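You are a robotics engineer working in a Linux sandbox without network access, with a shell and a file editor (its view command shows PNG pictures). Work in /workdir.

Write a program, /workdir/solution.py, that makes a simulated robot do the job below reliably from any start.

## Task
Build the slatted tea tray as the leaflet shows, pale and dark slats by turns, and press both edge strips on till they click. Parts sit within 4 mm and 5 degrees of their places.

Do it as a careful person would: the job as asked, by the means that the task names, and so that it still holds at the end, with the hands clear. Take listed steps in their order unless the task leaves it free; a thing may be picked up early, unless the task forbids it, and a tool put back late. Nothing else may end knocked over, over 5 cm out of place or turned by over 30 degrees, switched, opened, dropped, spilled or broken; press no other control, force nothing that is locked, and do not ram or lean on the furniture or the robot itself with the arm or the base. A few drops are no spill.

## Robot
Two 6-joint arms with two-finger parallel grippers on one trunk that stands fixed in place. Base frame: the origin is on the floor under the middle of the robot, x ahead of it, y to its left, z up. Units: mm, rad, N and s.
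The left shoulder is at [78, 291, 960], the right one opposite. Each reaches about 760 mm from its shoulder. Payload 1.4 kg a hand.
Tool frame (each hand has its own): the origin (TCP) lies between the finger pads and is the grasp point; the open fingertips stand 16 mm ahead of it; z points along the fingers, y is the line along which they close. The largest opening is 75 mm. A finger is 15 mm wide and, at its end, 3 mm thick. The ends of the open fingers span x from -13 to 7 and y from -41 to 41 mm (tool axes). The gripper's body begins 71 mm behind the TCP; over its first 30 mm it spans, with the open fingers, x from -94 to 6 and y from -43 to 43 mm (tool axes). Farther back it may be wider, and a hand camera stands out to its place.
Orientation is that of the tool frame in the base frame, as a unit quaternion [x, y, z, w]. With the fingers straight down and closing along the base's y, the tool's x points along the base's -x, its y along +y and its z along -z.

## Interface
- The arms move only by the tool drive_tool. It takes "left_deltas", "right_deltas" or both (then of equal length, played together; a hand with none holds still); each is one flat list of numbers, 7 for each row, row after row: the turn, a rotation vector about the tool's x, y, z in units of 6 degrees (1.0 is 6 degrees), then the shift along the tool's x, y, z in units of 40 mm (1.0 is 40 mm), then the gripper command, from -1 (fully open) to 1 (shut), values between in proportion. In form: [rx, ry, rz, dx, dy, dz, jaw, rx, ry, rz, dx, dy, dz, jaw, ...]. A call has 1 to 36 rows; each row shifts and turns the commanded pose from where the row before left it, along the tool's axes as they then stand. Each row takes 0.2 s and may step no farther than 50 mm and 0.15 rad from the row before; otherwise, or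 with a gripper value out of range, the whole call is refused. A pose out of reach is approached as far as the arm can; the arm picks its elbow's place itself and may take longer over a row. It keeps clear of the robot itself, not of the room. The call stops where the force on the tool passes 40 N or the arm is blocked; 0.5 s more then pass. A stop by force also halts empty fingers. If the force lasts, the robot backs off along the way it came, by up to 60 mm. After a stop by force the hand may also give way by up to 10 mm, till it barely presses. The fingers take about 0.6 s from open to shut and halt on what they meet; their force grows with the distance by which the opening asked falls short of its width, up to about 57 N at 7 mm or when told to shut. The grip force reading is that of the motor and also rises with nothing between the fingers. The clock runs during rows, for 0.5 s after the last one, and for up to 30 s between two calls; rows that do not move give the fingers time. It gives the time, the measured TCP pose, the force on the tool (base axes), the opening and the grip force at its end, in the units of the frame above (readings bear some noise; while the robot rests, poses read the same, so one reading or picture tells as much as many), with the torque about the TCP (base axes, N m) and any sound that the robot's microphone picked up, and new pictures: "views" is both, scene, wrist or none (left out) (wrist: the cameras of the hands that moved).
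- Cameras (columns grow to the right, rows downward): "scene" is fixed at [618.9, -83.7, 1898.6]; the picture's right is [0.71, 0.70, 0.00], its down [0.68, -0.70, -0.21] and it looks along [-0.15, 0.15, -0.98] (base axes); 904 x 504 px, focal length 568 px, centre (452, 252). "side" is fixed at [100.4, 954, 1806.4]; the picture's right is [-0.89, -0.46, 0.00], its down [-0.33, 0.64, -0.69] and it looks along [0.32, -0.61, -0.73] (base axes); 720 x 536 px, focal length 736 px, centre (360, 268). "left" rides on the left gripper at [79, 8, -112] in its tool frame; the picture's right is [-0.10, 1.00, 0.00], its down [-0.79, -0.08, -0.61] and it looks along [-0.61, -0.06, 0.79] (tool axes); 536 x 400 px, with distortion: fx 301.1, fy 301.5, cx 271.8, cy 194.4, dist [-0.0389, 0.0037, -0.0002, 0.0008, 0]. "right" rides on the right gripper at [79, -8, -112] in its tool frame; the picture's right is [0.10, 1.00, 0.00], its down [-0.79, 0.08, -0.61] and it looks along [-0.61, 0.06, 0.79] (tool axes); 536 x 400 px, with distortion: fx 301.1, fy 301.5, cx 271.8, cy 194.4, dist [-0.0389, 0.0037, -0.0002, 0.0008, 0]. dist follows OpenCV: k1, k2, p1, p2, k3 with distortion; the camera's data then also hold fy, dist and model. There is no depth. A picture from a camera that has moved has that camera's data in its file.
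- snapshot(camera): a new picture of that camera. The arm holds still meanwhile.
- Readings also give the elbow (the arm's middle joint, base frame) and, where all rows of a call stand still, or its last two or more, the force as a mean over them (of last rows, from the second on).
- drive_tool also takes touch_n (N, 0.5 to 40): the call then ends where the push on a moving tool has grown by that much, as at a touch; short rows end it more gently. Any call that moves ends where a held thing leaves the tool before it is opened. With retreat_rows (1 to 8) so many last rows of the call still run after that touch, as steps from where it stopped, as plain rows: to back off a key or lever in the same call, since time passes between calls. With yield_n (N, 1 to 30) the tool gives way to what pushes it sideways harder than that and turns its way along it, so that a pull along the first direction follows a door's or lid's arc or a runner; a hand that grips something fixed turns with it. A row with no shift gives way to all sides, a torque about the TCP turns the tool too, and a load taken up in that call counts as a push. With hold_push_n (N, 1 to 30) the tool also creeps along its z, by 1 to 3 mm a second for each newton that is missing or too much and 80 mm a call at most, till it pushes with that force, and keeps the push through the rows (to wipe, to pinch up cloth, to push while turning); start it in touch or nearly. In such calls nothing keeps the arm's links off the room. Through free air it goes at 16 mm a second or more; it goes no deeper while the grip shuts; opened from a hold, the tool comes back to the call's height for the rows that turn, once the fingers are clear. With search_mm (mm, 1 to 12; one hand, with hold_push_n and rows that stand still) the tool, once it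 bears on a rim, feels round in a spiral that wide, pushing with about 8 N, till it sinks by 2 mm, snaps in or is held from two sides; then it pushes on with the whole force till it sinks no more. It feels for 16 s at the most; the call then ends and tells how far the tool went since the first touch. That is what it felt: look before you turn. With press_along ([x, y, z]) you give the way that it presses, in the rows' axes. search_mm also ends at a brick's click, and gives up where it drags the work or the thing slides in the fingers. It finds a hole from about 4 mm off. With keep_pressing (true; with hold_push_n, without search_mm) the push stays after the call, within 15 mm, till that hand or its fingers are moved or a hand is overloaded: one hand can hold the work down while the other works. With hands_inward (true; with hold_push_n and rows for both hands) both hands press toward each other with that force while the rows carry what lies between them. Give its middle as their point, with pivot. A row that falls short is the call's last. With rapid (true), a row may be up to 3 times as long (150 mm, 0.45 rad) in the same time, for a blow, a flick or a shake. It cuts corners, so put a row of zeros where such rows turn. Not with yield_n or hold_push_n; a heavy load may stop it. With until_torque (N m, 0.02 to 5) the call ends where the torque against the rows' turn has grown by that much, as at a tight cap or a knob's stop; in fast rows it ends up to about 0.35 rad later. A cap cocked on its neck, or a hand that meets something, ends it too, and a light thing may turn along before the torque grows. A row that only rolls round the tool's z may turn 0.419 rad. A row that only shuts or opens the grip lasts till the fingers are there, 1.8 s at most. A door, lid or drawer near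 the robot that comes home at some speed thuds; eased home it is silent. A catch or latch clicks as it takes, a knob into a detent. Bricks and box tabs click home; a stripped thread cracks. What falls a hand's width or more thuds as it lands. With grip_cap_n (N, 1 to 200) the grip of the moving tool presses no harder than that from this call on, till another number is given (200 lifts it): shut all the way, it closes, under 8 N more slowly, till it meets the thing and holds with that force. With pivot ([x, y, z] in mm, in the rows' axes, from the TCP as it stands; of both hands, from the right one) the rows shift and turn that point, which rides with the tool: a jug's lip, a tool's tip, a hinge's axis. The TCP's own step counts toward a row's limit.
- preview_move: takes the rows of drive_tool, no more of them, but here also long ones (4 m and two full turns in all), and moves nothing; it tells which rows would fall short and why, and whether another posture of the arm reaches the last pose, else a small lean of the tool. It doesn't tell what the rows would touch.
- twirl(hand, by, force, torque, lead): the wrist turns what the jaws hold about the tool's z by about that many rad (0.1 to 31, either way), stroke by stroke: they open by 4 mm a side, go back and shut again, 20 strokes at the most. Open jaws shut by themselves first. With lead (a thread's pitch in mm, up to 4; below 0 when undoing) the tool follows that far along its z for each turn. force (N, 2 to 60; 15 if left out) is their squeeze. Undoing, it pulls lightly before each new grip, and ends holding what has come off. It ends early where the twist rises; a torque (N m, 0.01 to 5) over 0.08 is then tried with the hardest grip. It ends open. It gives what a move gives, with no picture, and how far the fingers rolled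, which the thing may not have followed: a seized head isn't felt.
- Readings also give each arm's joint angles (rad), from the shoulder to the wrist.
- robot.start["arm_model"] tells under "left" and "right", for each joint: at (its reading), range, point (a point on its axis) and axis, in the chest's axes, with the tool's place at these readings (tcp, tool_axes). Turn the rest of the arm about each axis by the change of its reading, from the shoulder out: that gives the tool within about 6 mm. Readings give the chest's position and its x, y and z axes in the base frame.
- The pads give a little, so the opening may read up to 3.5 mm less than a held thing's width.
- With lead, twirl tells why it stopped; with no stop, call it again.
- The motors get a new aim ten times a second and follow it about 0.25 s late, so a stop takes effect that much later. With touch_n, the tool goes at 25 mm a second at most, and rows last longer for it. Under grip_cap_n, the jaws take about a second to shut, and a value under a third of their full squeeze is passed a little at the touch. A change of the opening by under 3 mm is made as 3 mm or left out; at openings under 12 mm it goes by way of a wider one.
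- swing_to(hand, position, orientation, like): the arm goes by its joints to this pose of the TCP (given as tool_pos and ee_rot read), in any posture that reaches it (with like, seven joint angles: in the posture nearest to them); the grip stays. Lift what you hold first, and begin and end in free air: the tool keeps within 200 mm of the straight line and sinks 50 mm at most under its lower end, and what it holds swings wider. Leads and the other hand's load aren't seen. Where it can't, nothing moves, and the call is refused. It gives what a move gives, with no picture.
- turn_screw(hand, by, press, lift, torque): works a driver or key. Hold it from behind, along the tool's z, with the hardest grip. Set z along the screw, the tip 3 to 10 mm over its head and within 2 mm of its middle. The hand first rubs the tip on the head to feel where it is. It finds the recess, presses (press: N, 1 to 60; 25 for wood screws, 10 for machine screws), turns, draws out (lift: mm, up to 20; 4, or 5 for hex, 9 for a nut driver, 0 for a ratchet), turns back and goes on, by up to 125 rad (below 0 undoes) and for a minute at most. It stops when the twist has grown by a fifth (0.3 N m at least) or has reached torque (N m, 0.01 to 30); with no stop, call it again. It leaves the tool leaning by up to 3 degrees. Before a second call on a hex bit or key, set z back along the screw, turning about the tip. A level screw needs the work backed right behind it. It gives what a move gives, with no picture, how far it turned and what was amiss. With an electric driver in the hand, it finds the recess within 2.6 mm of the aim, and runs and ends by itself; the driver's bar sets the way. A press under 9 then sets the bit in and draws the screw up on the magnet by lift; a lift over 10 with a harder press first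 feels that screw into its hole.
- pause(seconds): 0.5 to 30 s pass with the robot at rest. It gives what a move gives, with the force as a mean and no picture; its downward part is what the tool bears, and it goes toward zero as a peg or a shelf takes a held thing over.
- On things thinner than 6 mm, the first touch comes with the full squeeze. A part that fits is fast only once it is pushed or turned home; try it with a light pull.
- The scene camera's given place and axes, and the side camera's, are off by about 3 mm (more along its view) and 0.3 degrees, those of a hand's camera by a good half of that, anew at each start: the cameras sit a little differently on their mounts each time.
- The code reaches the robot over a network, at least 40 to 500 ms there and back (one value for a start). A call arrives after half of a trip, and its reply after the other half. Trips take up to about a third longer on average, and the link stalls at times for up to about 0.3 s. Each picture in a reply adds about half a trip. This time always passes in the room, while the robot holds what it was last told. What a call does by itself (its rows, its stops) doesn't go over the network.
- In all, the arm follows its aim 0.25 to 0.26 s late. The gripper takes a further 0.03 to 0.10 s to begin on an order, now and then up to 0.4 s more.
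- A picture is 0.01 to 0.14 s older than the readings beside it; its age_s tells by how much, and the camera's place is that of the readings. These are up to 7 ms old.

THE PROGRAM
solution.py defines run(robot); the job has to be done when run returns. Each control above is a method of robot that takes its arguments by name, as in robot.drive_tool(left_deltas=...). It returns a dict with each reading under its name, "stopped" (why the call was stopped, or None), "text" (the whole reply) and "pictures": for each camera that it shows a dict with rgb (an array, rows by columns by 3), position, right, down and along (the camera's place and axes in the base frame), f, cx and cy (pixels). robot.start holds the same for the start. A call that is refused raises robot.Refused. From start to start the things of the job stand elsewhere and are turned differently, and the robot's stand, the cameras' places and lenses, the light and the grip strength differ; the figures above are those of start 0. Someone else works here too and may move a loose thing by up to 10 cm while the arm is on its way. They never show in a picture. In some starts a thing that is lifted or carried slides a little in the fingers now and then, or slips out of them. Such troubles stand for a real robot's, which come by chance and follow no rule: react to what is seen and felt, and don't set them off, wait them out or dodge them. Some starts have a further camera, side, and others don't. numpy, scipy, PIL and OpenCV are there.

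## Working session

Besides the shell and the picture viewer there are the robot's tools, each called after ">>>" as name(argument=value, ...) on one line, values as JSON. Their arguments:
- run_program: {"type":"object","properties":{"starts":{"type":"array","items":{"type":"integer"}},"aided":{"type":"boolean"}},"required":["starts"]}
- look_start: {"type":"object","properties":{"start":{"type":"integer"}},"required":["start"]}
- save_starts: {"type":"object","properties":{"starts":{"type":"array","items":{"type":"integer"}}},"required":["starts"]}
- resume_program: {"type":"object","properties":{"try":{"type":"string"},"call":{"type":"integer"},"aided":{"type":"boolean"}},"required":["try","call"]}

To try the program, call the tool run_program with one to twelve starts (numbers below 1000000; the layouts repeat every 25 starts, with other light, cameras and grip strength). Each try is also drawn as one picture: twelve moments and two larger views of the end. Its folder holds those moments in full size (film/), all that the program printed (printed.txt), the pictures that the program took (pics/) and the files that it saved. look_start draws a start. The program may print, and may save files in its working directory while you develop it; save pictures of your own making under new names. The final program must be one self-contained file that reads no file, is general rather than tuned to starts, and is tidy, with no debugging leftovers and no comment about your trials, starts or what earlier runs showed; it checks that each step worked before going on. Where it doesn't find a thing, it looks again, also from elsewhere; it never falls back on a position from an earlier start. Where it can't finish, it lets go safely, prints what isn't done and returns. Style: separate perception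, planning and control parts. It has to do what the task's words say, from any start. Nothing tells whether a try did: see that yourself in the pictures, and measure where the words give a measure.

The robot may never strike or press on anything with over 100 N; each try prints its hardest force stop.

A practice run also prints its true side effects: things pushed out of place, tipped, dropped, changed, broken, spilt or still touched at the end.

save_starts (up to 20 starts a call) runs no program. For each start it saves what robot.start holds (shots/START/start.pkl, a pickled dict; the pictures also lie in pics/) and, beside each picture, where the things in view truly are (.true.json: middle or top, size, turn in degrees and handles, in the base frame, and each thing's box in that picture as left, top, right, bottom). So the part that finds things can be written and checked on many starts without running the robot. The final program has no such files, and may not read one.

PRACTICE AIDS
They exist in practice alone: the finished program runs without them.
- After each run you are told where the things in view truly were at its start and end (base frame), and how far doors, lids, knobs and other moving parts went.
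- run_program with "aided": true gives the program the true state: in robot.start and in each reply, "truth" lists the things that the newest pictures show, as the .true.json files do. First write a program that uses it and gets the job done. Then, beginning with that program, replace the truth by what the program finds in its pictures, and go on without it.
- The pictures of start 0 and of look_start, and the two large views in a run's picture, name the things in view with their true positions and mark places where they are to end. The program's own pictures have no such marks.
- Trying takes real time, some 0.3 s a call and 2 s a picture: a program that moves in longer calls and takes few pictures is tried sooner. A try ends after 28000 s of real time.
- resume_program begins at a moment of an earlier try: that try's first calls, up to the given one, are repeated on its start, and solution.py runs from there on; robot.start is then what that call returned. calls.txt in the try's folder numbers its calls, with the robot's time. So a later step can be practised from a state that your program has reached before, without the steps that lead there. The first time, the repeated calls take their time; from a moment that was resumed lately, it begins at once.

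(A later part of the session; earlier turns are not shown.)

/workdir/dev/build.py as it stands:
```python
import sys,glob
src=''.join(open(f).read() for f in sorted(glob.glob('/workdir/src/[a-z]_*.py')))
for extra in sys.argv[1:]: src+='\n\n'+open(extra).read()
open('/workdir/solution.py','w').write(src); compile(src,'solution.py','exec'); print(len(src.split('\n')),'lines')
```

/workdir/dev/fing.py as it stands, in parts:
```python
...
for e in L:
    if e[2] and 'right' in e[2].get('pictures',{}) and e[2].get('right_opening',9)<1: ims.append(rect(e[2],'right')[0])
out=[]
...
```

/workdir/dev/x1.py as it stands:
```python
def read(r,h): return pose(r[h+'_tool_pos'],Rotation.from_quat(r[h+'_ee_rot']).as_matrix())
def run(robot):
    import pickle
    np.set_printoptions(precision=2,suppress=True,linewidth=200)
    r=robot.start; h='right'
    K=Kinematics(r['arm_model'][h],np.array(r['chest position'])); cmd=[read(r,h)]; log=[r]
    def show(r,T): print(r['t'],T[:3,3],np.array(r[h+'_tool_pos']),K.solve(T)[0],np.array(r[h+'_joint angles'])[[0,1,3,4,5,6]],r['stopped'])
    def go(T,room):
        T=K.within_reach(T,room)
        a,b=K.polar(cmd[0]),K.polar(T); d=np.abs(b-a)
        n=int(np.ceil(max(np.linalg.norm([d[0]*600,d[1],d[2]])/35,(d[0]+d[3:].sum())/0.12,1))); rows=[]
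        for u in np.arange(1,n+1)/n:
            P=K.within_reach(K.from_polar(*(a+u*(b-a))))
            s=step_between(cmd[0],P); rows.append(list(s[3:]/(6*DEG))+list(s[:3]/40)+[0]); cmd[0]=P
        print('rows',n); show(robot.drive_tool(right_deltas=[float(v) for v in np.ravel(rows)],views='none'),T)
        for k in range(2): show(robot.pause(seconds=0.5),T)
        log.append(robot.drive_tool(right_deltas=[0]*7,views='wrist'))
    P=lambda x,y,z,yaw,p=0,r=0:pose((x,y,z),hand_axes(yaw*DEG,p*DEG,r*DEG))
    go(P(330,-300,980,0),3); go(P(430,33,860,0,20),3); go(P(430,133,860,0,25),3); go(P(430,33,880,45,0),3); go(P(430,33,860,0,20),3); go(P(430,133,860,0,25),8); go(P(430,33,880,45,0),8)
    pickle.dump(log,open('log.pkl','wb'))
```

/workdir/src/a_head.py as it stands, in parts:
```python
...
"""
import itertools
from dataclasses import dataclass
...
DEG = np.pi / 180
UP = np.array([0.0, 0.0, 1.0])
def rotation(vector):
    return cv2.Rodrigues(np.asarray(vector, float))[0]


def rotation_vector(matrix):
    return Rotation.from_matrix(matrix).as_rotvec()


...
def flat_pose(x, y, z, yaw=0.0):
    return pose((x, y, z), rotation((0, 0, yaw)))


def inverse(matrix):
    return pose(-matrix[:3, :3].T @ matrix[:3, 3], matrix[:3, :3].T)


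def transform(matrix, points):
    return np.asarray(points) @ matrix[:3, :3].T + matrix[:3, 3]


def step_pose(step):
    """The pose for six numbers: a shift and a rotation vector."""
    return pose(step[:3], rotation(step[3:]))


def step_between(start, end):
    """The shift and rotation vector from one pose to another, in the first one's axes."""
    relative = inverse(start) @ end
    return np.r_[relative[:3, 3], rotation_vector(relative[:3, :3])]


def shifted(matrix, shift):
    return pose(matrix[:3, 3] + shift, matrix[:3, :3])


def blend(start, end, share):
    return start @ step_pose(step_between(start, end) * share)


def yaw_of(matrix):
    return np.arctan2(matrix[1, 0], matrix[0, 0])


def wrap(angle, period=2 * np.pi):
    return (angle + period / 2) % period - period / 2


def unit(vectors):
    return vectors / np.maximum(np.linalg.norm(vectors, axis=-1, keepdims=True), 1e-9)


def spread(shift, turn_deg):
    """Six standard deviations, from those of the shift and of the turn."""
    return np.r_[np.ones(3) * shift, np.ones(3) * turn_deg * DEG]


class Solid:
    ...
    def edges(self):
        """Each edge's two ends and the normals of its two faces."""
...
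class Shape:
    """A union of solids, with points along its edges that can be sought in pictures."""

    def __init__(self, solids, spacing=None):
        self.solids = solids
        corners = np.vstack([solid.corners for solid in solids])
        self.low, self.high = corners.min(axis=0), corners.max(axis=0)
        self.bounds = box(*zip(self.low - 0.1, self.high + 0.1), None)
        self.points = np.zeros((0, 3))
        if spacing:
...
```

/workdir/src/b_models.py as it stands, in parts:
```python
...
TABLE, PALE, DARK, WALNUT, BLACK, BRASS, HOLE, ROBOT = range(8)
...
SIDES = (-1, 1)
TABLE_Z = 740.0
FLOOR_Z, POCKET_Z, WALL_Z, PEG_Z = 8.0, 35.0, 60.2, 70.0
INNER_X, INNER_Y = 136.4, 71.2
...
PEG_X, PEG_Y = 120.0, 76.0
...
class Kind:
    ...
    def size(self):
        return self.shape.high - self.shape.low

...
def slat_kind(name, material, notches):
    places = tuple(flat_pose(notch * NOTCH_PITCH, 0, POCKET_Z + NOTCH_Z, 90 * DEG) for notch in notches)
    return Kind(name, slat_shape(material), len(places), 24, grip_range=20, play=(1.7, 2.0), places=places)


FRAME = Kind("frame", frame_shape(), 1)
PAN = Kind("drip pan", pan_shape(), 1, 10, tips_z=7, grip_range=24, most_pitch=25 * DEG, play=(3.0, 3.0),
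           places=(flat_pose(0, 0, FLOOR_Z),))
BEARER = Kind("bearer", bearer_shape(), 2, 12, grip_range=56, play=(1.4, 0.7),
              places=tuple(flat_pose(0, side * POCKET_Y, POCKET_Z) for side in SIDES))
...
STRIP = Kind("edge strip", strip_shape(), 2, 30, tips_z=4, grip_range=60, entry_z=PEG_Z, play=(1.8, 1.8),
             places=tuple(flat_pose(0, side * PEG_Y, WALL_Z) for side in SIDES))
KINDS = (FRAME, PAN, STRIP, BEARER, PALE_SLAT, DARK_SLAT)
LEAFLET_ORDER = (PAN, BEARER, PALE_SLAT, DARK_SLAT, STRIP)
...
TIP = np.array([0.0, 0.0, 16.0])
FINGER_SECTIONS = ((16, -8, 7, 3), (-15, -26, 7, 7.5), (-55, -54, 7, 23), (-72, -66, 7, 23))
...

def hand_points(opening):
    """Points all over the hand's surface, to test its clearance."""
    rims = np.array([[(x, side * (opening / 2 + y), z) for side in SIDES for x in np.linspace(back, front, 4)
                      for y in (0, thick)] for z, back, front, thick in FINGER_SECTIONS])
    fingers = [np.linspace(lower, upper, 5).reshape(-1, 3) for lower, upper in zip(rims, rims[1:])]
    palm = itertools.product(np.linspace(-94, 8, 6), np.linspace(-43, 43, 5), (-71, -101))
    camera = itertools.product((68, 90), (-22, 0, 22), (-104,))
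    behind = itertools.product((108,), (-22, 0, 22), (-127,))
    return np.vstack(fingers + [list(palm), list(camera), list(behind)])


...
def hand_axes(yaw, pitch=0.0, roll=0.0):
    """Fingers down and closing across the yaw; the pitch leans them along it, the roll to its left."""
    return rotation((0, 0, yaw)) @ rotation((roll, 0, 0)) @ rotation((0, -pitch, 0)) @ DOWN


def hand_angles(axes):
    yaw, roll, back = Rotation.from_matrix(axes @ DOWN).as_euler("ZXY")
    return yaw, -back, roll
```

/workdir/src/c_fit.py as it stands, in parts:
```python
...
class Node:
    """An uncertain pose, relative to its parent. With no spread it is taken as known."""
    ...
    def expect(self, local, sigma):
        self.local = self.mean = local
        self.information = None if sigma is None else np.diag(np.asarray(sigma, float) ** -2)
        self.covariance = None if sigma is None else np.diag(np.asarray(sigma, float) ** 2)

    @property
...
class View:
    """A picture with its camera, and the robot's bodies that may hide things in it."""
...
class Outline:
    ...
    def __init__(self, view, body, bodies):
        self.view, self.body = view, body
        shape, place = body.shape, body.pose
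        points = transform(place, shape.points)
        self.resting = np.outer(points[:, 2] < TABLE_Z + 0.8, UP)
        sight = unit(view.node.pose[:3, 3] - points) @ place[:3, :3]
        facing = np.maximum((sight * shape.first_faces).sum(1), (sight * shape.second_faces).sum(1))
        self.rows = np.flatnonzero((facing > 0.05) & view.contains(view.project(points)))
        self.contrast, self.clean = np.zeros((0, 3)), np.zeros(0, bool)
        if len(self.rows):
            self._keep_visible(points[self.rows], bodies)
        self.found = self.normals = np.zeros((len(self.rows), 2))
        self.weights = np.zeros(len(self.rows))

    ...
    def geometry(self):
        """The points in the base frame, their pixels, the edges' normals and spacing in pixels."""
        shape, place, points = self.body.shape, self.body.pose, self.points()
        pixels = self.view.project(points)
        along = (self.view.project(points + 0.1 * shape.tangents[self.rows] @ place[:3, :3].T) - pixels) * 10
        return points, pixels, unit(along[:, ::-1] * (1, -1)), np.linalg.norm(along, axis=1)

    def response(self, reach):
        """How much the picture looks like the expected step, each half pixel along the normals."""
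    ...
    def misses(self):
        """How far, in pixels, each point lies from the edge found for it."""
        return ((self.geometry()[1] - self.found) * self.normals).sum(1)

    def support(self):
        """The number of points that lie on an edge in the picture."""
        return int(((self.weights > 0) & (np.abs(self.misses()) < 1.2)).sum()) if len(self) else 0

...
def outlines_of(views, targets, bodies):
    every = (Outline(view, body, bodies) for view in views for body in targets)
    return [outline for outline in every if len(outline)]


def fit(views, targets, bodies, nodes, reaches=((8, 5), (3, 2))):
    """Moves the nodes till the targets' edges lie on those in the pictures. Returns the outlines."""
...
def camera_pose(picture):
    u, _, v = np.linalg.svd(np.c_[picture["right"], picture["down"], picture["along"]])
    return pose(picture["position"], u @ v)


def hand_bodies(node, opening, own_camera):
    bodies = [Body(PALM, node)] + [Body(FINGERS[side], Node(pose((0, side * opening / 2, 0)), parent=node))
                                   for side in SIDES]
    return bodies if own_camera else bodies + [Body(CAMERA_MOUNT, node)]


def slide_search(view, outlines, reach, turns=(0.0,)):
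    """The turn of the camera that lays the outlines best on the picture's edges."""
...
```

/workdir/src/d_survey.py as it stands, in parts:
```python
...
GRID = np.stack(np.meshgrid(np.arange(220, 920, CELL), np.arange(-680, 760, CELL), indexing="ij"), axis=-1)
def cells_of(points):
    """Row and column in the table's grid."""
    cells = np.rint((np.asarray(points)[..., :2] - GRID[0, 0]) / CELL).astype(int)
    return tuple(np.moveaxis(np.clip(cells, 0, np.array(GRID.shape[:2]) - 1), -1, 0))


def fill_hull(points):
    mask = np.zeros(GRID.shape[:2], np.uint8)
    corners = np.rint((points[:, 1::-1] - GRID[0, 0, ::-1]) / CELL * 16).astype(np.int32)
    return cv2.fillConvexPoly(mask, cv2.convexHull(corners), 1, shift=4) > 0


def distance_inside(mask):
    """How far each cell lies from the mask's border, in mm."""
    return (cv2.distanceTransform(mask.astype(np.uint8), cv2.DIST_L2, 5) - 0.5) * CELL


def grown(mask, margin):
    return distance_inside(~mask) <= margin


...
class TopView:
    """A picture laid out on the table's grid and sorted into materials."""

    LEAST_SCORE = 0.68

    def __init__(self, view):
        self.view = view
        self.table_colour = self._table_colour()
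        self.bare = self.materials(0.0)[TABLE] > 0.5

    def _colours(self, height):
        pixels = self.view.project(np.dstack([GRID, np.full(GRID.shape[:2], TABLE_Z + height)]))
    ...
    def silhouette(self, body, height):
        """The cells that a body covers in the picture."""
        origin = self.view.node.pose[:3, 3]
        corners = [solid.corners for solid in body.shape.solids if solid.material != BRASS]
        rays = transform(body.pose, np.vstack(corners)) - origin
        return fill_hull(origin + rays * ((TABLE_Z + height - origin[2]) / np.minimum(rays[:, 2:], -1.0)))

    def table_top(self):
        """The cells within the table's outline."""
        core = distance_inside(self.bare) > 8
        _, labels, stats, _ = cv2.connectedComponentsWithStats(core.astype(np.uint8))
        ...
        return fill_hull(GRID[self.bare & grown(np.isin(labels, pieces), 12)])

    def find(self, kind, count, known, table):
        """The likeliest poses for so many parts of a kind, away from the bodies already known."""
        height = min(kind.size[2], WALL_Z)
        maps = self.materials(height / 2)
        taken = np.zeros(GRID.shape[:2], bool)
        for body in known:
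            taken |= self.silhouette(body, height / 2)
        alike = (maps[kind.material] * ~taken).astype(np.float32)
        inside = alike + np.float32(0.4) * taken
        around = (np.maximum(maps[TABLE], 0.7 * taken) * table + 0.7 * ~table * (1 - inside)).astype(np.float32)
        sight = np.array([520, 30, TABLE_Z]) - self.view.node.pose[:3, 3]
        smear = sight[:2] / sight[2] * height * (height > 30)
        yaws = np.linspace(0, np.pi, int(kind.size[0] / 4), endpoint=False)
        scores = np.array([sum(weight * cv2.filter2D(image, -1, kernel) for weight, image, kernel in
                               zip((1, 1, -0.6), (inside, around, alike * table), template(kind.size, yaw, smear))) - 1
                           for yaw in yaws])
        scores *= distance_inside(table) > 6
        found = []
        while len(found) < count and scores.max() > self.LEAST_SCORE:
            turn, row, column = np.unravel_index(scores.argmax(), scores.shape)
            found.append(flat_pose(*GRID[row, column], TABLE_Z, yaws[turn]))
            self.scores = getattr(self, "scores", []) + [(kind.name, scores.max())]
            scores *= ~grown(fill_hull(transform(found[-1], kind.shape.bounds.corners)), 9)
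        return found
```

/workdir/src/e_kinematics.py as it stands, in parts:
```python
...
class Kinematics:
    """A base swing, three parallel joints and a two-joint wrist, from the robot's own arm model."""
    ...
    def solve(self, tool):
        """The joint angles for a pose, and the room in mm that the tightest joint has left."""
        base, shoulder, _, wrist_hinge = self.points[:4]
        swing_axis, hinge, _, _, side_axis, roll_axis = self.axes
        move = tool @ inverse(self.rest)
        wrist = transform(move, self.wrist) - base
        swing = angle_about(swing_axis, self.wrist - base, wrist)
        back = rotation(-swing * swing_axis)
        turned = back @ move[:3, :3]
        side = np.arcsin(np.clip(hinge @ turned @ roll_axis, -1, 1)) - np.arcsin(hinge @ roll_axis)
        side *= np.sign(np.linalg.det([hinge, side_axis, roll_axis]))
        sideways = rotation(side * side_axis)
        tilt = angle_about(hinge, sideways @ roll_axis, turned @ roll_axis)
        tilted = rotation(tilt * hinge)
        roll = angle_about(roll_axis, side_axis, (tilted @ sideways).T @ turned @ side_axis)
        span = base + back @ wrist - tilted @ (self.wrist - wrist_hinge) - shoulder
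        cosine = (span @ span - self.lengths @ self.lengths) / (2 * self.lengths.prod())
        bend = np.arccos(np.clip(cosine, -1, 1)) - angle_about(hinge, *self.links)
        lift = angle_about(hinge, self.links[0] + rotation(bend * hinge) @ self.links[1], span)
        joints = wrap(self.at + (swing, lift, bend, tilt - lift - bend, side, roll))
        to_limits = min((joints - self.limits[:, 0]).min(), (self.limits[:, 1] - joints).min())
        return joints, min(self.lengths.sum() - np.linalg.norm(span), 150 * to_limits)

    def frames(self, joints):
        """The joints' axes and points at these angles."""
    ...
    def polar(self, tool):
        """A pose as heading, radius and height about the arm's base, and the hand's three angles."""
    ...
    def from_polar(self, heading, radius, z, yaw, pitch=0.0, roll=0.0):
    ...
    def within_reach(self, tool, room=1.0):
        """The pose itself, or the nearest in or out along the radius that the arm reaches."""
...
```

```bash
cd /workdir; python3 - <<'E'
s=open('src/e_kinematics.py').read()
s=s.replace("150 * to_limits)","100 * (to_limits - 0.1))")
s+='''

class Calibration:
    """Learns the true tool pose from the hand camera: a Kalman filter over the arm's faults.

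    These are the joints' offsets, scales and play, the seat of the base and of the tool, and a
    remainder that holds only near the place where it was seen.
    """

    REMAINDER = spread(1.0, 0.25)
    PER_LOOK = spread(0.6, 0.15)

    def __init__(self, kinematics, reading):
        self.kinematics, self.reading = kinematics, reading
        sigma = np.r_[np.repeat((2.5, 0.7), 6) * DEG, np.array([0.15, 0.03, 0.08, 0.05, 0.08, 0.1]) * DEG,
                      spread(10, 1), spread(3, 1.5), self.REMAINDER]
        self.faults, self.covariance = np.zeros(len(sigma)), np.diag(sigma ** 2)
        self.play = np.zeros(6)

    def follow(self, reading):
        """Notes that the arm has moved."""
        turned = self.kinematics.solve(reading)[0] - self.kinematics.solve(self.reading)[0]
        self.play = np.clip(self.play + turned / (0.2 * DEG), -1, 1)
        travel = np.linalg.norm(step_between(self.reading, reading) * np.repeat((1, 200), 3))
        keep = np.ones(len(self.faults))
        keep[-6:] = np.exp(-travel / 300)
        self.faults *= keep
        self.covariance *= np.outer(keep, keep)
        self.covariance[-6:, -6:] += np.diag((1 - keep[-6:] ** 2) * self.REMAINDER ** 2)
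        self.reading = reading

    def _effects(self, reading):
        """The step of the tool, in its own axes, for each fault."""
        joints = self.kinematics.solve(reading)[0]
        axes, points = self.kinematics.frames(joints)
        axes, points = np.vstack([axes, np.eye(3)]), np.vstack([points, np.tile(points[0], (3, 1))])
        back = reading[:3, :3]
        turns = np.c_[np.cross(axes, reading[:3, 3] - points) @ back, axes @ back].T
        return np.c_[turns[:, :6], turns[:, :6] * (joints - (0, 0.7, 1.2, 1.0, 1.57, 0)), turns[:, :6] * self.play,
                     np.r_[back.T, np.zeros((3, 3))], turns[:, 6:], np.eye(6), np.eye(6)]

    def true_pose(self, reading):
        return reading @ step_pose(self._effects(reading) @ self.faults)

    def reading_for(self, true, rounds=3):
        reading = true
        for _ in range(rounds):
            reading = true @ inverse(step_pose(self._effects(reading) @ self.faults))
        return reading

    def expect(self, node):
        """Sets the tool's node to what is known before a picture is fitted."""
        self.covariance[-6:, -6:] += np.diag(self.PER_LOOK ** 2)
        effects = self._effects(self.reading)
        node.expect(self.true_pose(self.reading), effects @ self.covariance @ effects.T)

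    def learn(self, node):
        effects = self._effects(self.reading)
        gain = self.covariance @ effects.T @ node.information
        self.faults += gain @ (step_between(self.reading, node.local) - effects @ self.faults)
        self.covariance -= gain @ (np.linalg.inv(node.information) - node.covariance) @ gain.T
'''
open('src/e_kinematics.py','w').write(s)
s=open('src/c_fit.py').read()
s=s.replace('''        self.local = self.mean = local
        self.information = None if sigma is None else np.diag(np.asarray(sigma, float) ** -2)
        self.covariance = None if sigma is None else np.diag(np.asarray(sigma, float) ** 2)
''','''        """Sets the prior, from six standard deviations or from their covariance."""
        self.local = self.mean = local
        self.covariance = np.diag(np.square(sigma)) if np.ndim(sigma) == 1 else sigma
        self.information = None if sigma is None else np.linalg.inv(self.covariance)
''')
s=s.replace("self.contrast, self.clean = np.zeros((0, 3)), np.zeros(0, bool)","self.contrast = np.zeros((0, 3))")
s+='''

def length_search(body, outlines, reach):
    """The shift of a body along its length that lays its ends and marks best on the pictures' edges."""
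    start, shifts, scores = body.node.local, np.arange(-reach, reach + 0.1, 0.5), []
    crosswise = [np.abs(unit(body.shape.tangents[outline.rows])[:, 0]) < 0.8 for outline in outlines]
    for shift in shifts:
        body.node.local = start @ pose((shift, 0, 0))
        scores.append(sum((np.clip(outline.response(0)[1][rows, 0], -0.2, 0.7)
                           * np.minimum(outline.geometry()[3][rows] / 6, 1)).sum()
                          for outline, rows in zip(outlines, crosswise)))
    body.node.local = start
    scores = np.array(scores)
    return shifts[scores.argmax()] if scores.max() > 1.3 * scores[np.abs(shifts) <= 1].max() + 0.6 else 0.0
'''
open('src/c_fit.py','w').write(s)
s=open('src/d_survey.py').read()
s=s.replace('''            self.scores = getattr(self, "scores", []) + [(kind.name, scores.max())]\n''','')
s=s.replace("LEAST_SCORE = 0.68","LEAST_SCORE = 0.6")
s=s.replace("def find(self, kind, count, known, table):","def find(self, kind, count, known, table, materials):").replace("alike = (maps[kind.material] * ~taken)","alike = (np.max([maps[material] for material in materials], axis=0) * ~taken)")
open('src/d_survey.py','w').write(s)
s=open('src/b_models.py').read()
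s=s.replace("24, grip_range=20,","24, tips_z=2, grip_range=20,")
open('src/b_models.py','w').write(s)
E
cat > src/f_world.py <<'E'


# ======================================================================================
# Perception: what is known of the parts and the hands
# ======================================================================================

LOST, LOOSE, HELD, SEATED = "lost", "loose", "held", "seated"


def lying(shift, turn_deg):
    """The spread of a part that lies flat."""
    return spread((shift, shift, 0.05), (0.02, 0.02, turn_deg))


USUAL_SPREAD = {LOOSE: lying(0.8, 0.5), HELD: spread((1.2, 0.4, 0.7), (0.5, 0.8, 0.3)),
                SEATED: spread((0.8, 0.5, 0.4), (0.6, 0.3, 0.3))}


class Part(Body):
    def __init__(self, kind):
        super().__init__(kind.shape, Node(pose()))
        self.kind, self.state, self.sigma = kind, LOST, None
        self.place = None           # its number among the kind's places, once it is seated
        self.match = None           # the share of its edges found in the last look, if it was in view

    def put(self, state, where, sigma, parent=None):
        self.state, self.sigma, self.node.parent = state, sigma, parent
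        self.node.expect(where if parent is None else inverse(parent.pose) @ where, sigma)

    def footprint(self, where=None):
        return fill_hull(transform(self.pose if where is None else where, self.shape.bounds.corners))


class Hand:
    def __init__(self, name, start):
        self.name, self.side = name, 1 if name == "left" else -1
        self.kinematics = Kinematics(start["arm_model"][name], np.array(start["chest position"]))
        reading = self.reading_in(start)
        self.calibration = Calibration(self.kinematics, reading)
        self.opening = start[name + "_opening"]
        self.node = Node(reading)
        self.camera = Node(inverse(reading) @ camera_pose(start["pictures"][name]), parent=self.node)
        self.load = None

    def reading_in(self, reply):
        return pose(reply[self.name + "_tool_pos"], Rotation.from_quat(reply[self.name + "_ee_rot"]).as_matrix())

    def note(self, reading):
        self.calibration.follow(reading)
        self.node.local = self.calibration.true_pose(reading)

    @property
    def reading(self):
        return self.calibration.reading

    @property
    def pose(self):
        return self.node.pose

    def room(self, tool):
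        """How much reach the arm has to spare at a true pose."""
        return self.kinematics.solve(self.calibration.reading_for(tool, 2))[1]


class World:
    LEAST_POINTS = 14
    GOOD_MATCH = 0.55

    def __init__(self, start):
        self.hands = [Hand(name, start) for name in ("left", "right")]
        self.parts = [Part(kind) for kind in KINDS for _ in range(kind.count)]
        self.frame = self.parts[0]
        self.cameras = {name: Node(camera_pose(picture), spread((3, 3, 5), 0.3))
                        for name, picture in start["pictures"].items() if name in ("scene", "side")}
        self.table = self.foreign = None

    def those(self, state, kind=None):
        return [part for part in self.parts if part.state == state and kind in (None, part.kind)]

    def known(self):
        return [part for part in self.parts if part.state != LOST]

    def _screens(self, viewer):
        return [body for hand in self.hands for body in hand_bodies(hand.node, hand.opening, hand is viewer)]

    def fixed_view(self, name, picture):
        return View(picture, self.cameras[name], self._screens(None))

    def hand_view(self, hand, picture):
        return View(picture, hand.camera, self._screens(hand))

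    def free_distance(self, ignore=()):
        """For each cell of the table, the distance to the nearest thing on it."""
        taken = self.foreign.copy()
        for part in self.those(LOOSE):
            if part not in ignore:
                taken |= part.footprint()
        return distance_inside(~taken)

    def survey(self, view):
        """Seeks the lost parts in one view. Those that lie where they lay keep their poses."""
        top = TopView(view)
        table = top.table_top() if self.table is None else self.table
        fresh = []
        for kind in KINDS:
            lost = self.those(LOST, kind)
            loaded = kind is FRAME and self.those(SEATED)
            materials = (WALNUT, PALE, BLACK) if loaded else (kind.material,)
            known = [part for part in self.known() if part.state != SEATED or self.frame.state != LOST]
            found = top.find(kind, len(lost), known, table, materials) if lost else []
            unclaimed = [where for where in found if not self._confirm(lost, where)]
            for part, where in zip(self.those(LOST, kind), unclaimed):
                yaw = yaw_of(part.pose) + wrap(yaw_of(where) - yaw_of(part.pose), np.pi)
                part.put(LOOSE, flat_pose(*where[:3, 3], yaw), lying(5, 3))
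                fresh.append(part)
        if fresh:
            self._refine(view, fresh)
        if self.table is None:
            self._map_table(TopView(view))

    @staticmethod
    def _confirm(parts, where):
        same = [part for part in parts if part.sigma is not None and part.node.parent is None
                and np.linalg.norm((part.pose - where)[:2, 3]) < (14 if part.kind is FRAME else 8)
                and abs(wrap(yaw_of(part.pose) - yaw_of(where), np.pi)) < 6 * DEG]
        for part in same:
            part.put(LOOSE, part.pose, lying(3, 2))
        return bool(same)

    def _refine(self, view, fresh):
        nodes = [part.node for part in fresh]
        if self.table is not None and view.node.parent is None:
            nodes.append(view.node)
        fit([view], self.known(), self.known(), nodes, ((6, 4), (3, 2)))
        for part in fresh:
            part.sigma = lying(2, 1.5)

    def _map_table(self, top):
        self.table = top.table_top()
        explained = np.any([grown(top.silhouette(part, 0.0), 12) for part in self.known()] + [top.bare], axis=0)
        self.foreign = grown(distance_inside(~explained & (distance_inside(self.table) > 12)) > 5, 8)

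    def look(self, pictures, lengthwise=None):
        """Fits the hands and the parts to the hand cameras' pictures. Tells whether they fitted."""
        parts = self.known()
        for part in parts:
            part.node.expect(part.node.local, part.sigma)
        views = {hand: self.hand_view(hand, picture) for hand, picture in pictures.items()}
        for hand in views:
            hand.calibration.expect(hand.node)
        for hand, view in views.items():
            self._aim_roughly(hand, view)
        nodes = [hand.node for hand in views] + [part.node for part in parts]
        outlines = fit(views.values(), parts, parts, nodes, ((10, 6), (4, 2.5)))
        if lengthwise:
            shift = length_search(lengthwise, [each for each in outlines if each.body is lengthwise], 16)
            if shift:
                lengthwise.node.expect(lengthwise.node.local @ pose((shift, 0, 0)), lengthwise.sigma)
        outlines = fit(views.values(), parts, parts, nodes, ((2.5, 2),))
        return self._accept(views, outlines)

    def _aim_roughly(self, hand, view):
        """Turns a hand whose pose is still vague till the picture roughly fits."""
        sigma = np.sqrt(np.diag(hand.node.covariance))
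        reach = min(2.5 * np.hypot(sigma[:3].max() / 170, sigma[3:].max()), 10 * DEG)
        parts = self.known()
        outlines = outlines_of([view], [part for part in parts if part.state != HELD], parts)
        if reach > 2 * DEG and sum(map(len, outlines)) > self.LEAST_POINTS:
            steps = int(min(2.5 * sigma[3:].max() / (2 * DEG), 3))
            turn = slide_search(view, outlines, reach, np.arange(-steps, steps + 1) * 2 * DEG)
            hand.node.local = hand.camera.pose @ turn @ inverse(hand.camera.local)

    def _match(self, outlines):
        count = sum(map(len, outlines))
        return sum(outline.support() for outline in outlines) / count if count >= self.LEAST_POINTS else None

    def _accept(self, views, outlines):
        fitted = True
        for hand, view in views.items():
            match = self._match([each for each in outlines if each.view is view and each.body.state != HELD])
            if match is not None and match > 0.45:
                hand.calibration.learn(hand.node)
            else:
                hand.node.local, fitted = hand.node.mean, False
        for part in self.known():
            part.match = self._match([outline for outline in outlines if outline.body is part])
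            if fitted and self.sees(part):
                seen = np.sqrt(np.diag(part.node.covariance))
                part.sigma = np.maximum(seen, USUAL_SPREAD[part.state])
            else:
                part.node.local = part.node.mean
        return fitted

    def sees(self, part):
        return part.match is not None and part.match > self.GOOD_MATCH
E
cat > src/g_plan.py <<'E'


# ======================================================================================
# Planning: grasps, free spots and pushes
# ======================================================================================

HALF_TURN = flat_pose(0, 0, 0, np.pi)
CLEAR_Z = TABLE_Z + PEG_Z + 16
FAR = 1e3


def clearance(world, tool, opening, ignore=(), rises=(0, 25, 50)):
    """The least distance from a hand, coming straight down to a pose, to the things round it."""
    points = transform(tool, hand_points(opening))
    if world.foreign[cells_of(points)].any():
        return -FAR
    least = 3 + points[points[:, 2] < FAR][-FINGER_POINTS:, 2].min() - TABLE_Z if False else FAR
    points = np.vstack([points + rise * UP for rise in rises])
    points = points[points[:, 2] < CLEAR_Z]
    for part in world.known():
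        if part not in ignore and part.state != HELD and len(points):
            local = transform(inverse(part.pose), points)
            local = local[part.shape.bounds.depth(local) < 10]
            least = min(least, part.shape.depth(local).min()) if len(local) else least
    return least


def shortfall(value, enough, least):
    """A cost that grows from 0 where there is enough to 1 at the least, and is infinite below."""
    return np.inf if value < least else max(0.0, (enough - value) / (enough - least)) ** 2


@dataclass(frozen=True)
class Grasp:
    """The fingers across a part, so far from its middle toward the hand's camera."""

    hand: Hand
    kind: Kind
    offset: float
    pitch: float

    @property
    def tool(self):
        """The tool's pose in the part's frame."""
        height = self.kind.tips_z + 16 * np.cos(self.pitch) + 7 * np.sin(self.pitch)
        return pose((-self.offset - 12 * np.sin(self.pitch), 0, height), hand_axes(0, self.pitch))

    @property
    def cost(self):
        return ((self.pitch - 12 * DEG) / (22 * DEG)) ** 2 + 0.6 * (self.offset / self.kind.grip_range) ** 2


@dataclass
class Stance:
    """A grasp at one pose of a part, with the opening that fits there."""

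    grasp: Grasp
    where: np.ndarray
    opening: float
    cost: float

    @property
    def tool(self):
        return self.where @ self.grasp.tool


def usual_grasps(world, kind):
    return [Grasp(hand, kind, share * kind.grip_range, pitch) for hand in world.hands
            for share in (-0.5, 0, 0.33, 0.66, 1) for pitch in np.arange(5 * DEG, kind.most_pitch + 0.01, 5 * DEG)]


def awkward_grasps(world, kind):
    """Grasps that will do to bring a part nearer: also by its end, and with the hand leaning far."""
    end = kind.grip_range if kind is PAN else min(kind.size[0] / 2 - 12, 90)
    return [Grasp(hand, kind, share * end, pitch * DEG) for hand in world.hands
            for share in (-1, -0.6, -0.3, 0, 0.3, 0.6, 0.8, 1) for pitch in (5, 15, 25, 32, 38, 43, 47)]


def stance(world, part, grasp, where, gaps, least_room, rise=0.0):
    """The better of the two ways round to have this grasp on the part at a pose, or None."""
    options = []
    for turned in (where, where @ HALF_TURN):
        tool = turned @ grasp.tool
        if grasp.hand.kinematics.solve(tool)[1] < -25:
            continue
        room = grasp.hand.room(tool)
        room = min(room, grasp.hand.room(shifted(tool, rise * UP))) if rise and room >= least_room else room
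        for gap in gaps if room >= least_room else ():
            opening = grasp.kind.grip_width + 2 * gap
            clear = clearance(world, tool, opening, [part])
            cost = 2 * shortfall(room, 22, least_room) + shortfall(clear, 5, 1) + 0.08 * (gaps[0] - gap)
            options.append(Stance(grasp, turned, opening, cost))
            if clear > 5:
                break
    return min((option for option in options if option.cost < np.inf), key=lambda option: option.cost, default=None)


def taking(world, part, grasp, where=None):
    return stance(world, part, grasp, part.pose if where is None else where, (9, 6, 4), 4)


def setting(world, part, grasp, where, rise=0.0):
    return stance(world, part, grasp, where, (4,), 8, rise)


def place_pose(world, kind, place):
    return world.frame.pose @ kind.places[place]


def seating(world, part, grasp, place):
    rise = part.kind.entry_z + 5 - part.kind.places[place][2, 3]
    return setting(world, part, grasp, place_pose(world, part.kind, place), rise)


@dataclass
class Transfer:
    """One hand takes a part and sets it down: in a place of the frame, or on the table."""

    part: Part
    take: Stance
    leave: Stance
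    place: int = None

    @property
    def cost(self):
        return self.take.cost + self.leave.cost + self.take.grasp.cost


def cheapest(options):
    return min(options, key=lambda option: option.cost, default=None)


def uncovered(world, parts):
    """Those of the parts that no other one lies on."""
    return [part for part in parts if not any(other.pose[2, 3] > part.pose[2, 3] + 6 and
                                              (other.footprint() & part.footprint()).any()
                                              for other in world.those(LOOSE))]


def plan_direct(world, kind, places):
    """The easiest way to bring a loose part of this kind straight into one of these places."""
    parts, options = uncovered(world, world.those(LOOSE, kind)), []
    for grasp in usual_grasps(world, kind) if parts else ():
        takes = [(part, take) for part in parts for take in [taking(world, part, grasp)] if take]
        for place in places if takes else ():
            leave = seating(world, parts[0], grasp, place)
            options += [Transfer(part, take, leave, place) for part, take in takes if leave]
    return cheapest(options)


def plan_move(world, part, where):
    """The easiest way to lay a part at a pose on the table."""
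    pairs = ((taking(world, part, grasp), grasp) for grasp in usual_grasps(world, part.kind))
    pairs = [(take, setting(world, part, grasp, where)) for take, grasp in pairs if take]
    return cheapest([Transfer(part, take, leave) for take, leave in pairs if leave])


def free_spots(world, part, margin):
    """Poses on the table where the part would lie this far from all else."""
    free = np.minimum(world.free_distance([part]) - margin, distance_inside(world.table) - 12)
    spots = GRID[::6, ::6].reshape(-1, 2)
    spine = np.linspace(-0.5, 0.5, 13) * (part.kind.size[0] - part.kind.size[1])
    for yaw in np.arange(0, np.pi, 15 * DEG):
        line = spots[:, None] + np.outer(spine, (np.cos(yaw), np.sin(yaw)))
        for x, y in spots[free[cells_of(line)].min(axis=1) > part.kind.size[1] / 2]:
            yield flat_pose(x, y, TABLE_Z, yaw)


def plan_relay(world, part, places):
    """A way to lay a part where a hand can take it on to one of the places."""
    takes = [take for grasp in awkward_grasps(world, part.kind) for take in [taking(world, part, grasp)] if take]
    takes = sorted(takes, key=lambda take: take.cost + 0.5 * take.grasp.cost)[:3]
    seats = [seating(world, part, grasp, place) for grasp in usual_grasps(world, part.kind) for place in places]
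    seats = sorted(filter(None, seats), key=lambda seat: seat.cost + seat.grasp.cost)[:3]
    if not takes or not seats:
        return None

    def awkwardness(where):
        total = np.linalg.norm((where - part.pose)[:2, 3]) / 400
        for grasp in (takes[0].grasp, seats[0].grasp):
            out = where[:2, 3] - grasp.hand.kinematics.base
            total += ((np.linalg.norm(out) - 450) / 90) ** 2 + 0.3 * np.sin(yaw_of(where) - np.arctan2(*out[::-1])) ** 2
        return total

    options = []
    for where in sorted(free_spots(world, part, 22), key=awkwardness)[:400]:
        onward = cheapest(filter(None, (taking(world, part, seat.grasp, where) for seat in seats)))
        for take in takes if onward else ():
            leave = setting(world, part, take.grasp, where)
            if leave:
                options.append((leave.cost + onward.cost + take.cost + 0.02 * len(options), Transfer(part, take, leave)))
                break
        if len(options) >= 20:
            break
    return min(options, key=lambda option: option[0])[1] if options else None


def front_spot(world, strips):
    """Where a strip lies along the table's front edge, before the frame."""
    free = np.minimum(world.free_distance(strips + [world.frame]) - 6, distance_inside(world.table) - 7)
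    spine = np.c_[np.zeros(19), np.linspace(-140, 140, 19)]
    sideways = sorted(np.arange(-60, 61, 10), key=abs)
    for x, shift in itertools.product(np.arange(GRID[0, 0, 0], world.frame.pose[0, 3], 2.0), sideways):
        y = world.frame.pose[1, 3] + shift
        if free[cells_of(spine + (x, y))].min() > STRIP.size[1] / 2:
            return flat_pose(x, y, TABLE_Z, 90 * DEG)
    return None


def frame_spot(world):
    """The pose nearest the robot to which the frame can be drawn, square to it, leaving finger room."""
    frame, options = world.frame, []
    yaw = yaw_of(frame.pose) + wrap(90 * DEG - yaw_of(frame.pose), np.pi)
    wanted = {STRIP: 26, BEARER: 22}
    gaps = [(distance_inside(~part.footprint()), wanted.get(part.kind, 8), 3 if part.kind is STRIP else 1)
            for part in world.those(LOOSE) if part is not frame]
    gaps += [(distance_inside(world.table), 10, 3), (distance_inside(~world.foreign), 10, 3)]
    body = np.stack(np.meshgrid(np.linspace(-150, 150, 31), np.linspace(-91, 91, 19), [0]), axis=-1).reshape(-1, 3)
    x, y = frame.pose[:2, 3]
    for nearer, aside in itertools.product(np.arange(0, 300, 4), np.arange(-40, 41, 5)):
        where = flat_pose(x - nearer, y + aside, TABLE_Z, yaw)
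        cells = cells_of(transform(where, body))
        crowding = sum(weight * max(0, gap - distance[cells].min()) for distance, gap, weight in gaps)
        options.append((max(x - nearer, 420) + 0.15 * abs(aside) + 0.1 * abs(y + aside) + 1.5 * crowding, where))
    return min(options, key=lambda option: option[0])[1]


def plan_pull(world, goal):
    """The hand, and its pose in the frame's axes, that best draws the frame by a long wall."""
    options = []
    for hand, side, along, turn, pitch in itertools.product(world.hands, SIDES, (-30, 0, 30), (0, np.pi), (10, 18, 25, 32)):
        grip = pose((along, side * (INNER_Y + 91) / 2, WALL_Z - 10), hand_axes(turn, pitch * DEG))
        room = min(hand.room(where @ grip) for where in (world.frame.pose, goal))
        if room > 4 and clearance(world, world.frame.pose @ grip, 40, [world.frame]) > 2:
            options.append((2 * shortfall(room, 22, 4) + (along / 30) ** 2 + (pitch / 30) ** 2, hand, grip))
    return min(options, key=lambda option: option[0])[1:] if options else None


def fingertips_at(point, axes):
    return pose(point - axes @ TIP, axes)


@dataclass
class Push:
    """The shut fingertips go down at one pose and then along the table by a shift."""

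    hand: Hand
    tool: np.ndarray
    shift: np.ndarray
    cost: float


def plan_hook(world, part):
    """A push that brings a part which lies beyond any grasp nearer: from behind it, or else on its end."""
    hand = min(world.hands, key=lambda hand: np.linalg.norm(part.pose[:2, 3] - hand.kinematics.base))
    out = np.r_[part.pose[:2, 3] - hand.kinematics.base, 0]
    along, across = (part.pose[:3, k] * np.sign(part.pose[:3, k] @ out) for k in (0, 1))
    length, width = part.kind.size[:2] / 2
    radius, out = np.linalg.norm(out), unit(out)
    slant = along @ out
    pushes = [(-share * length * along + (width + behind) * across, -unit(across + out), reach, cost + extra)
              for behind, extra in ((11, 0), (7, 0.6), (4, 1.5))
              for share, reach, cost in ((0, np.clip(radius - 460, 50, 130), 6 * slant ** 2), (0.35, 80, 1.5), (0.75, 60, 2))]
    pushes += [(end * (length + 14) * along - 2 * across, -unit(end * along + 0.6 * across), 55, 6 + end * slant)
               for end in SIDES]
    options = []
    for (offset, way, reach, cost), lean, spin in itertools.product(pushes, range(10, 62, 3), (-85, 85)):
        point = part.pose[:3, 3] + offset + 4.5 * UP
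        heading = np.arctan2(*(point[:2] - hand.kinematics.base)[::-1])
        tool = fingertips_at(point, hand_axes(heading, lean * DEG) @ rotation((0, 0, spin * DEG)))
        if hand.kinematics.solve(tool)[1] < -25 or way @ tool[:3, 0] < -0.5:
            continue
        cost += shortfall(hand.room(tool), 12, 2) + (lean / 40) ** 2
        if cost < np.inf:
            clear = min(clearance(world, shifted(tool, share * reach * way), 0, [part]) for share in (0, 0.5))
            options.append(Push(hand, tool, reach * way, cost + shortfall(clear, 5, 0)))
    return cheapest([option for option in options if option.cost < np.inf])


def plan_press(world, point):
    """The hand and pose whose shut fingertips press most squarely on a point."""
    options = []
    for hand, yaw, pitch in itertools.product(world.hands, range(-60, 61, 30), range(8, 41, 4)):
        heading = np.arctan2(*(point[:2] - hand.kinematics.base)[::-1])
        axes = hand_axes(heading, pitch * DEG) @ rotation((0, 0, yaw * DEG))
        tool = fingertips_at(point, axes)
        cost = shortfall(hand.room(tool), 25, 6) + (pitch / 20) ** 2 + (yaw / 90) ** 2
        options.append(Push(hand, tool, -UP, cost))
    return cheapest([option for option in options if option.cost < np.inf])


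def park_pose(hand):
    return hand.kinematics.from_polar(hand.side * 62 * DEG, 250, 990, 0, 5 * DEG)


def watch_pose(hand, point, distance=290.0):
    """A pose from which the hand's camera looks at a point from the hand's own side."""
    bearing = -hand.side * 58 * DEG
    position = point[:2] - distance * np.array([np.cos(bearing), np.sin(bearing)])
    return pose(np.r_[position, TABLE_Z + 190], hand_axes(bearing, 28 * DEG))


def lookout_poses(world, hand):
    """Poses from which a hand's camera surveys its half of the table."""
    y = world.frame.pose[1, 3] if world.frame.state != LOST else 0.0
    return [pose((x, y + hand.side * aside, TABLE_Z + height), hand_axes(-hand.side * yaw * DEG, pitch * DEG))
            for x, aside, height, yaw, pitch in ((390, 130, 200, 30, 10), (420, 230, 150, 85, 15), (500, 270, 200, 0, 25))]
E
python3 - <<'E'
s=open('/workdir/src/g_plan.py').read()
s=s.replace("    least = 3 + points[points[:, 2] < FAR][-FINGER_POINTS:, 2].min() - TABLE_Z if False else FAR\n","    least = points[-BODY_POINTS:, 2].min() - TABLE_Z\n")
open('/workdir/src/g_plan.py','w').write(s)
s=open('/workdir/src/b_models.py').read()
a=s.index("def hand_points"); b=s.index("DOWN = ")
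s=s[:a]+'''BODY_POINTS = np.array([*itertools.product(np.linspace(-94, 8, 6), np.linspace(-43, 43, 5), (-71, -101)),
                        *((x, y, z) for x, z in ((68, -120), (90, -104), (108, -127)) for y in (-20, 0, 20))])


@functools.lru_cache(None)
def hand_points(opening):
    """Points all over the hand's surface, to test its clearance."""
    rims = np.array([[(x, side * (opening / 2 + y), z) for side in SIDES for x in np.linspace(back, front, 4)
                      for y in (0, thick)] for z, back, front, thick in FINGER_SECTIONS])
    return np.vstack([np.linspace(lower, upper, 5).reshape(-1, 3) for lower, upper in zip(rims, rims[1:])]
                     + [BODY_POINTS])


'''+s[b:]
open('/workdir/src/b_models.py','w').write(s)
E
sed -i 's/least = points\[-BODY_POINTS:, 2\].min() - TABLE_Z/least = transform(tool, BODY_POINTS)[:, 2].min() - TABLE_Z/' src/g_plan.py; sed -i 's/^import itertools$/import functools\nimport itertools/' src/a_head.py
cat > src/h_control.py <<'E'


# ======================================================================================
# Control: moving one arm
# ======================================================================================

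class Mishap(Exception):
    """A step did not turn out as it should."""


def eased(count):
    """Shares of a way, for a move that starts and ends gently."""
    shares = np.arange(1, count + 1) / count
    return shares * shares * (3 - 2 * shares)


def miss_between(actual, wanted):
    """The shift and the turn, in base axes, from one pose to another."""
    return np.r_[wanted[:3, 3] - actual[:3, 3], rotation_vector(wanted[:3, :3] @ actual[:3, :3].T)]


def nudged(matrix, miss):
    return pose(matrix[:3, 3] + miss[:3], rotation(miss[3:]) @ matrix[:3, :3])


class Arm:
    """Moves a hand to true poses. The trim makes up for what friction and load keep it short by."""

    def __init__(self, robot, hand):
        self.robot, self.hand = robot, hand
        self.command, self.trim, self.jaw = hand.reading, np.zeros(6), -1.0
        self.force, self.heard = np.zeros(3), ""

    def drive(self, commands, rests=0):
        """Sends the commanded pose through these, and then rests so many rows."""
        rows = []
        for command in commands:
            step = step_between(self.command, command)
            count = int(max(np.linalg.norm(step[:3]) / 46, np.linalg.norm(step[3:]) / 0.14)) + 1
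            for _ in range(count):
                step = step_between(self.command, command) / count
                rows.append([*step[3:] / (6 * DEG), *step[:3] / 40, self.jaw])
                self.command, count = self.command @ step_pose(step), count - 1
        rows += [[0] * 6 + [self.jaw]] * rests
        self.heard = ""
        for first in range(0, len(rows), 36):
            deltas = [float(number) for row in rows[first:first + 36] for number in row]
            self._check(self.robot.drive_tool(**{self.hand.name + "_deltas": deltas}, views="none"))

    def _check(self, reply):
        hand = self.hand
        hand.note(hand.reading_in(reply))
        hand.opening, self.force = reply[hand.name + "_opening"], np.array(reply[hand.name + "_wrist_force"])
        self.heard += reply["text"]
        if reply["stopped"] or "out of reach" in reply["text"]:
            self.command, self.trim = hand.reading, np.zeros(6)
            raise Mishap(f"the {hand.name} arm stopped: {reply['stopped'] or 'out of reach'}")
        if hand.load and hand.opening < hand.load.kind.grip_width - 5:
            raise Mishap(f"the {hand.load.kind.name} left the fingers")

    def set_opening(self, opening):
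        """The fingers go there with the next move."""
        self.jaw = float(np.clip(1 - opening / 37.5, -1, 1))

    def open_to(self, opening):
        self.set_opening(opening)
        self.drive([], rests=3)

    def _reachable(self, command):
        command = self.hand.kinematics.within_reach(command, 0.5)
        if command is None:
            raise Mishap(f"the {self.hand.name} arm cannot reach")
        return command

    def _command_for(self, tool):
        return self._reachable(nudged(self.hand.calibration.reading_for(tool), self.trim))

    def _line(self, start, end, pace):
        step = step_between(start, end)
        count = int(np.ceil(max(np.linalg.norm(step[:3]) / pace, np.linalg.norm(step[3:]) / 0.06, 1)))
        return [self._reachable(blend(start, end, share)) for share in eased(count + (count > 1))]

    def slide(self, tool, pace=12.0, rests=0):
        """Goes in a straight line, at so many mm a row."""
        self.drive(self._line(self.command, self._command_for(tool), pace), rests)

    def trace(self, tools):
        self.drive([self._command_for(tool) for tool in tools])

    def _raised(self, tool):
        """The pose, lifted if need be till the hand and its load clear all that is on the table."""
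        points = hand_points(0)
        if self.hand.load:
            points = np.vstack([points, transform(self.hand.load.node.local, self.hand.load.shape.bounds.corners)])
        return shifted(tool, max(0, CLEAR_Z - transform(tool, points)[:, 2].min()) * UP)

    def rise(self):
        self.slide(self._raised(self.hand.pose), pace=16)

    def travel(self, tool):
        """Rises, and swings over to a pose, or to over it if it lies low."""
        kinematics, calibration = self.hand.kinematics, self.hand.calibration
        commands = []
        if self._raised(self.hand.pose)[2, 3] > self.hand.pose[2, 3] + 4:
            commands = self._line(self.command, self._command_for(self._raised(self.hand.pose)), 16)
        self.trim = np.zeros(6)
        goal = kinematics.within_reach(calibration.reading_for(self._raised(tool)), 7)
        if goal is None:
            raise Mishap(f"the {self.hand.name} arm cannot reach")
        start, end = kinematics.polar(commands[-1] if commands else self.command), kinematics.polar(goal)
        way = np.abs(end - start)
        count = int(max(np.linalg.norm(way[:3] * (500, 1, 1)) / 28, np.linalg.norm(way[3:]) / 0.085)) + 3
        commands += [self._reachable(kinematics.from_polar(*(start + share * (end - start)))) for share in eased(count)]
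        self.drive(commands, rests=1)
        miss = miss_between(self.hand.reading, self.command)
        if np.linalg.norm(miss[:3]) > 11 or np.linalg.norm(miss[3:]) > 2 * DEG:
            self.command = self.hand.reading

    def settle(self, tool, shift=1.0, turn=0.4 * DEG, tries=4, upright=2.0, gain=0.8):
        """Trims the command till the hand is at the pose. Height and tilt count less by upright."""
        for attempt in range(tries + 1):
            miss = miss_between(self.hand.pose, tool)
            weighed = miss / (1, 1, upright, upright, upright, 1)
            if np.linalg.norm(weighed[:3]) < shift and np.linalg.norm(weighed[3:]) < turn:
                return True
            if attempt < tries:
                self.drive(self._line(self.command, self._reachable(nudged(self.command, gain * miss)), 10))
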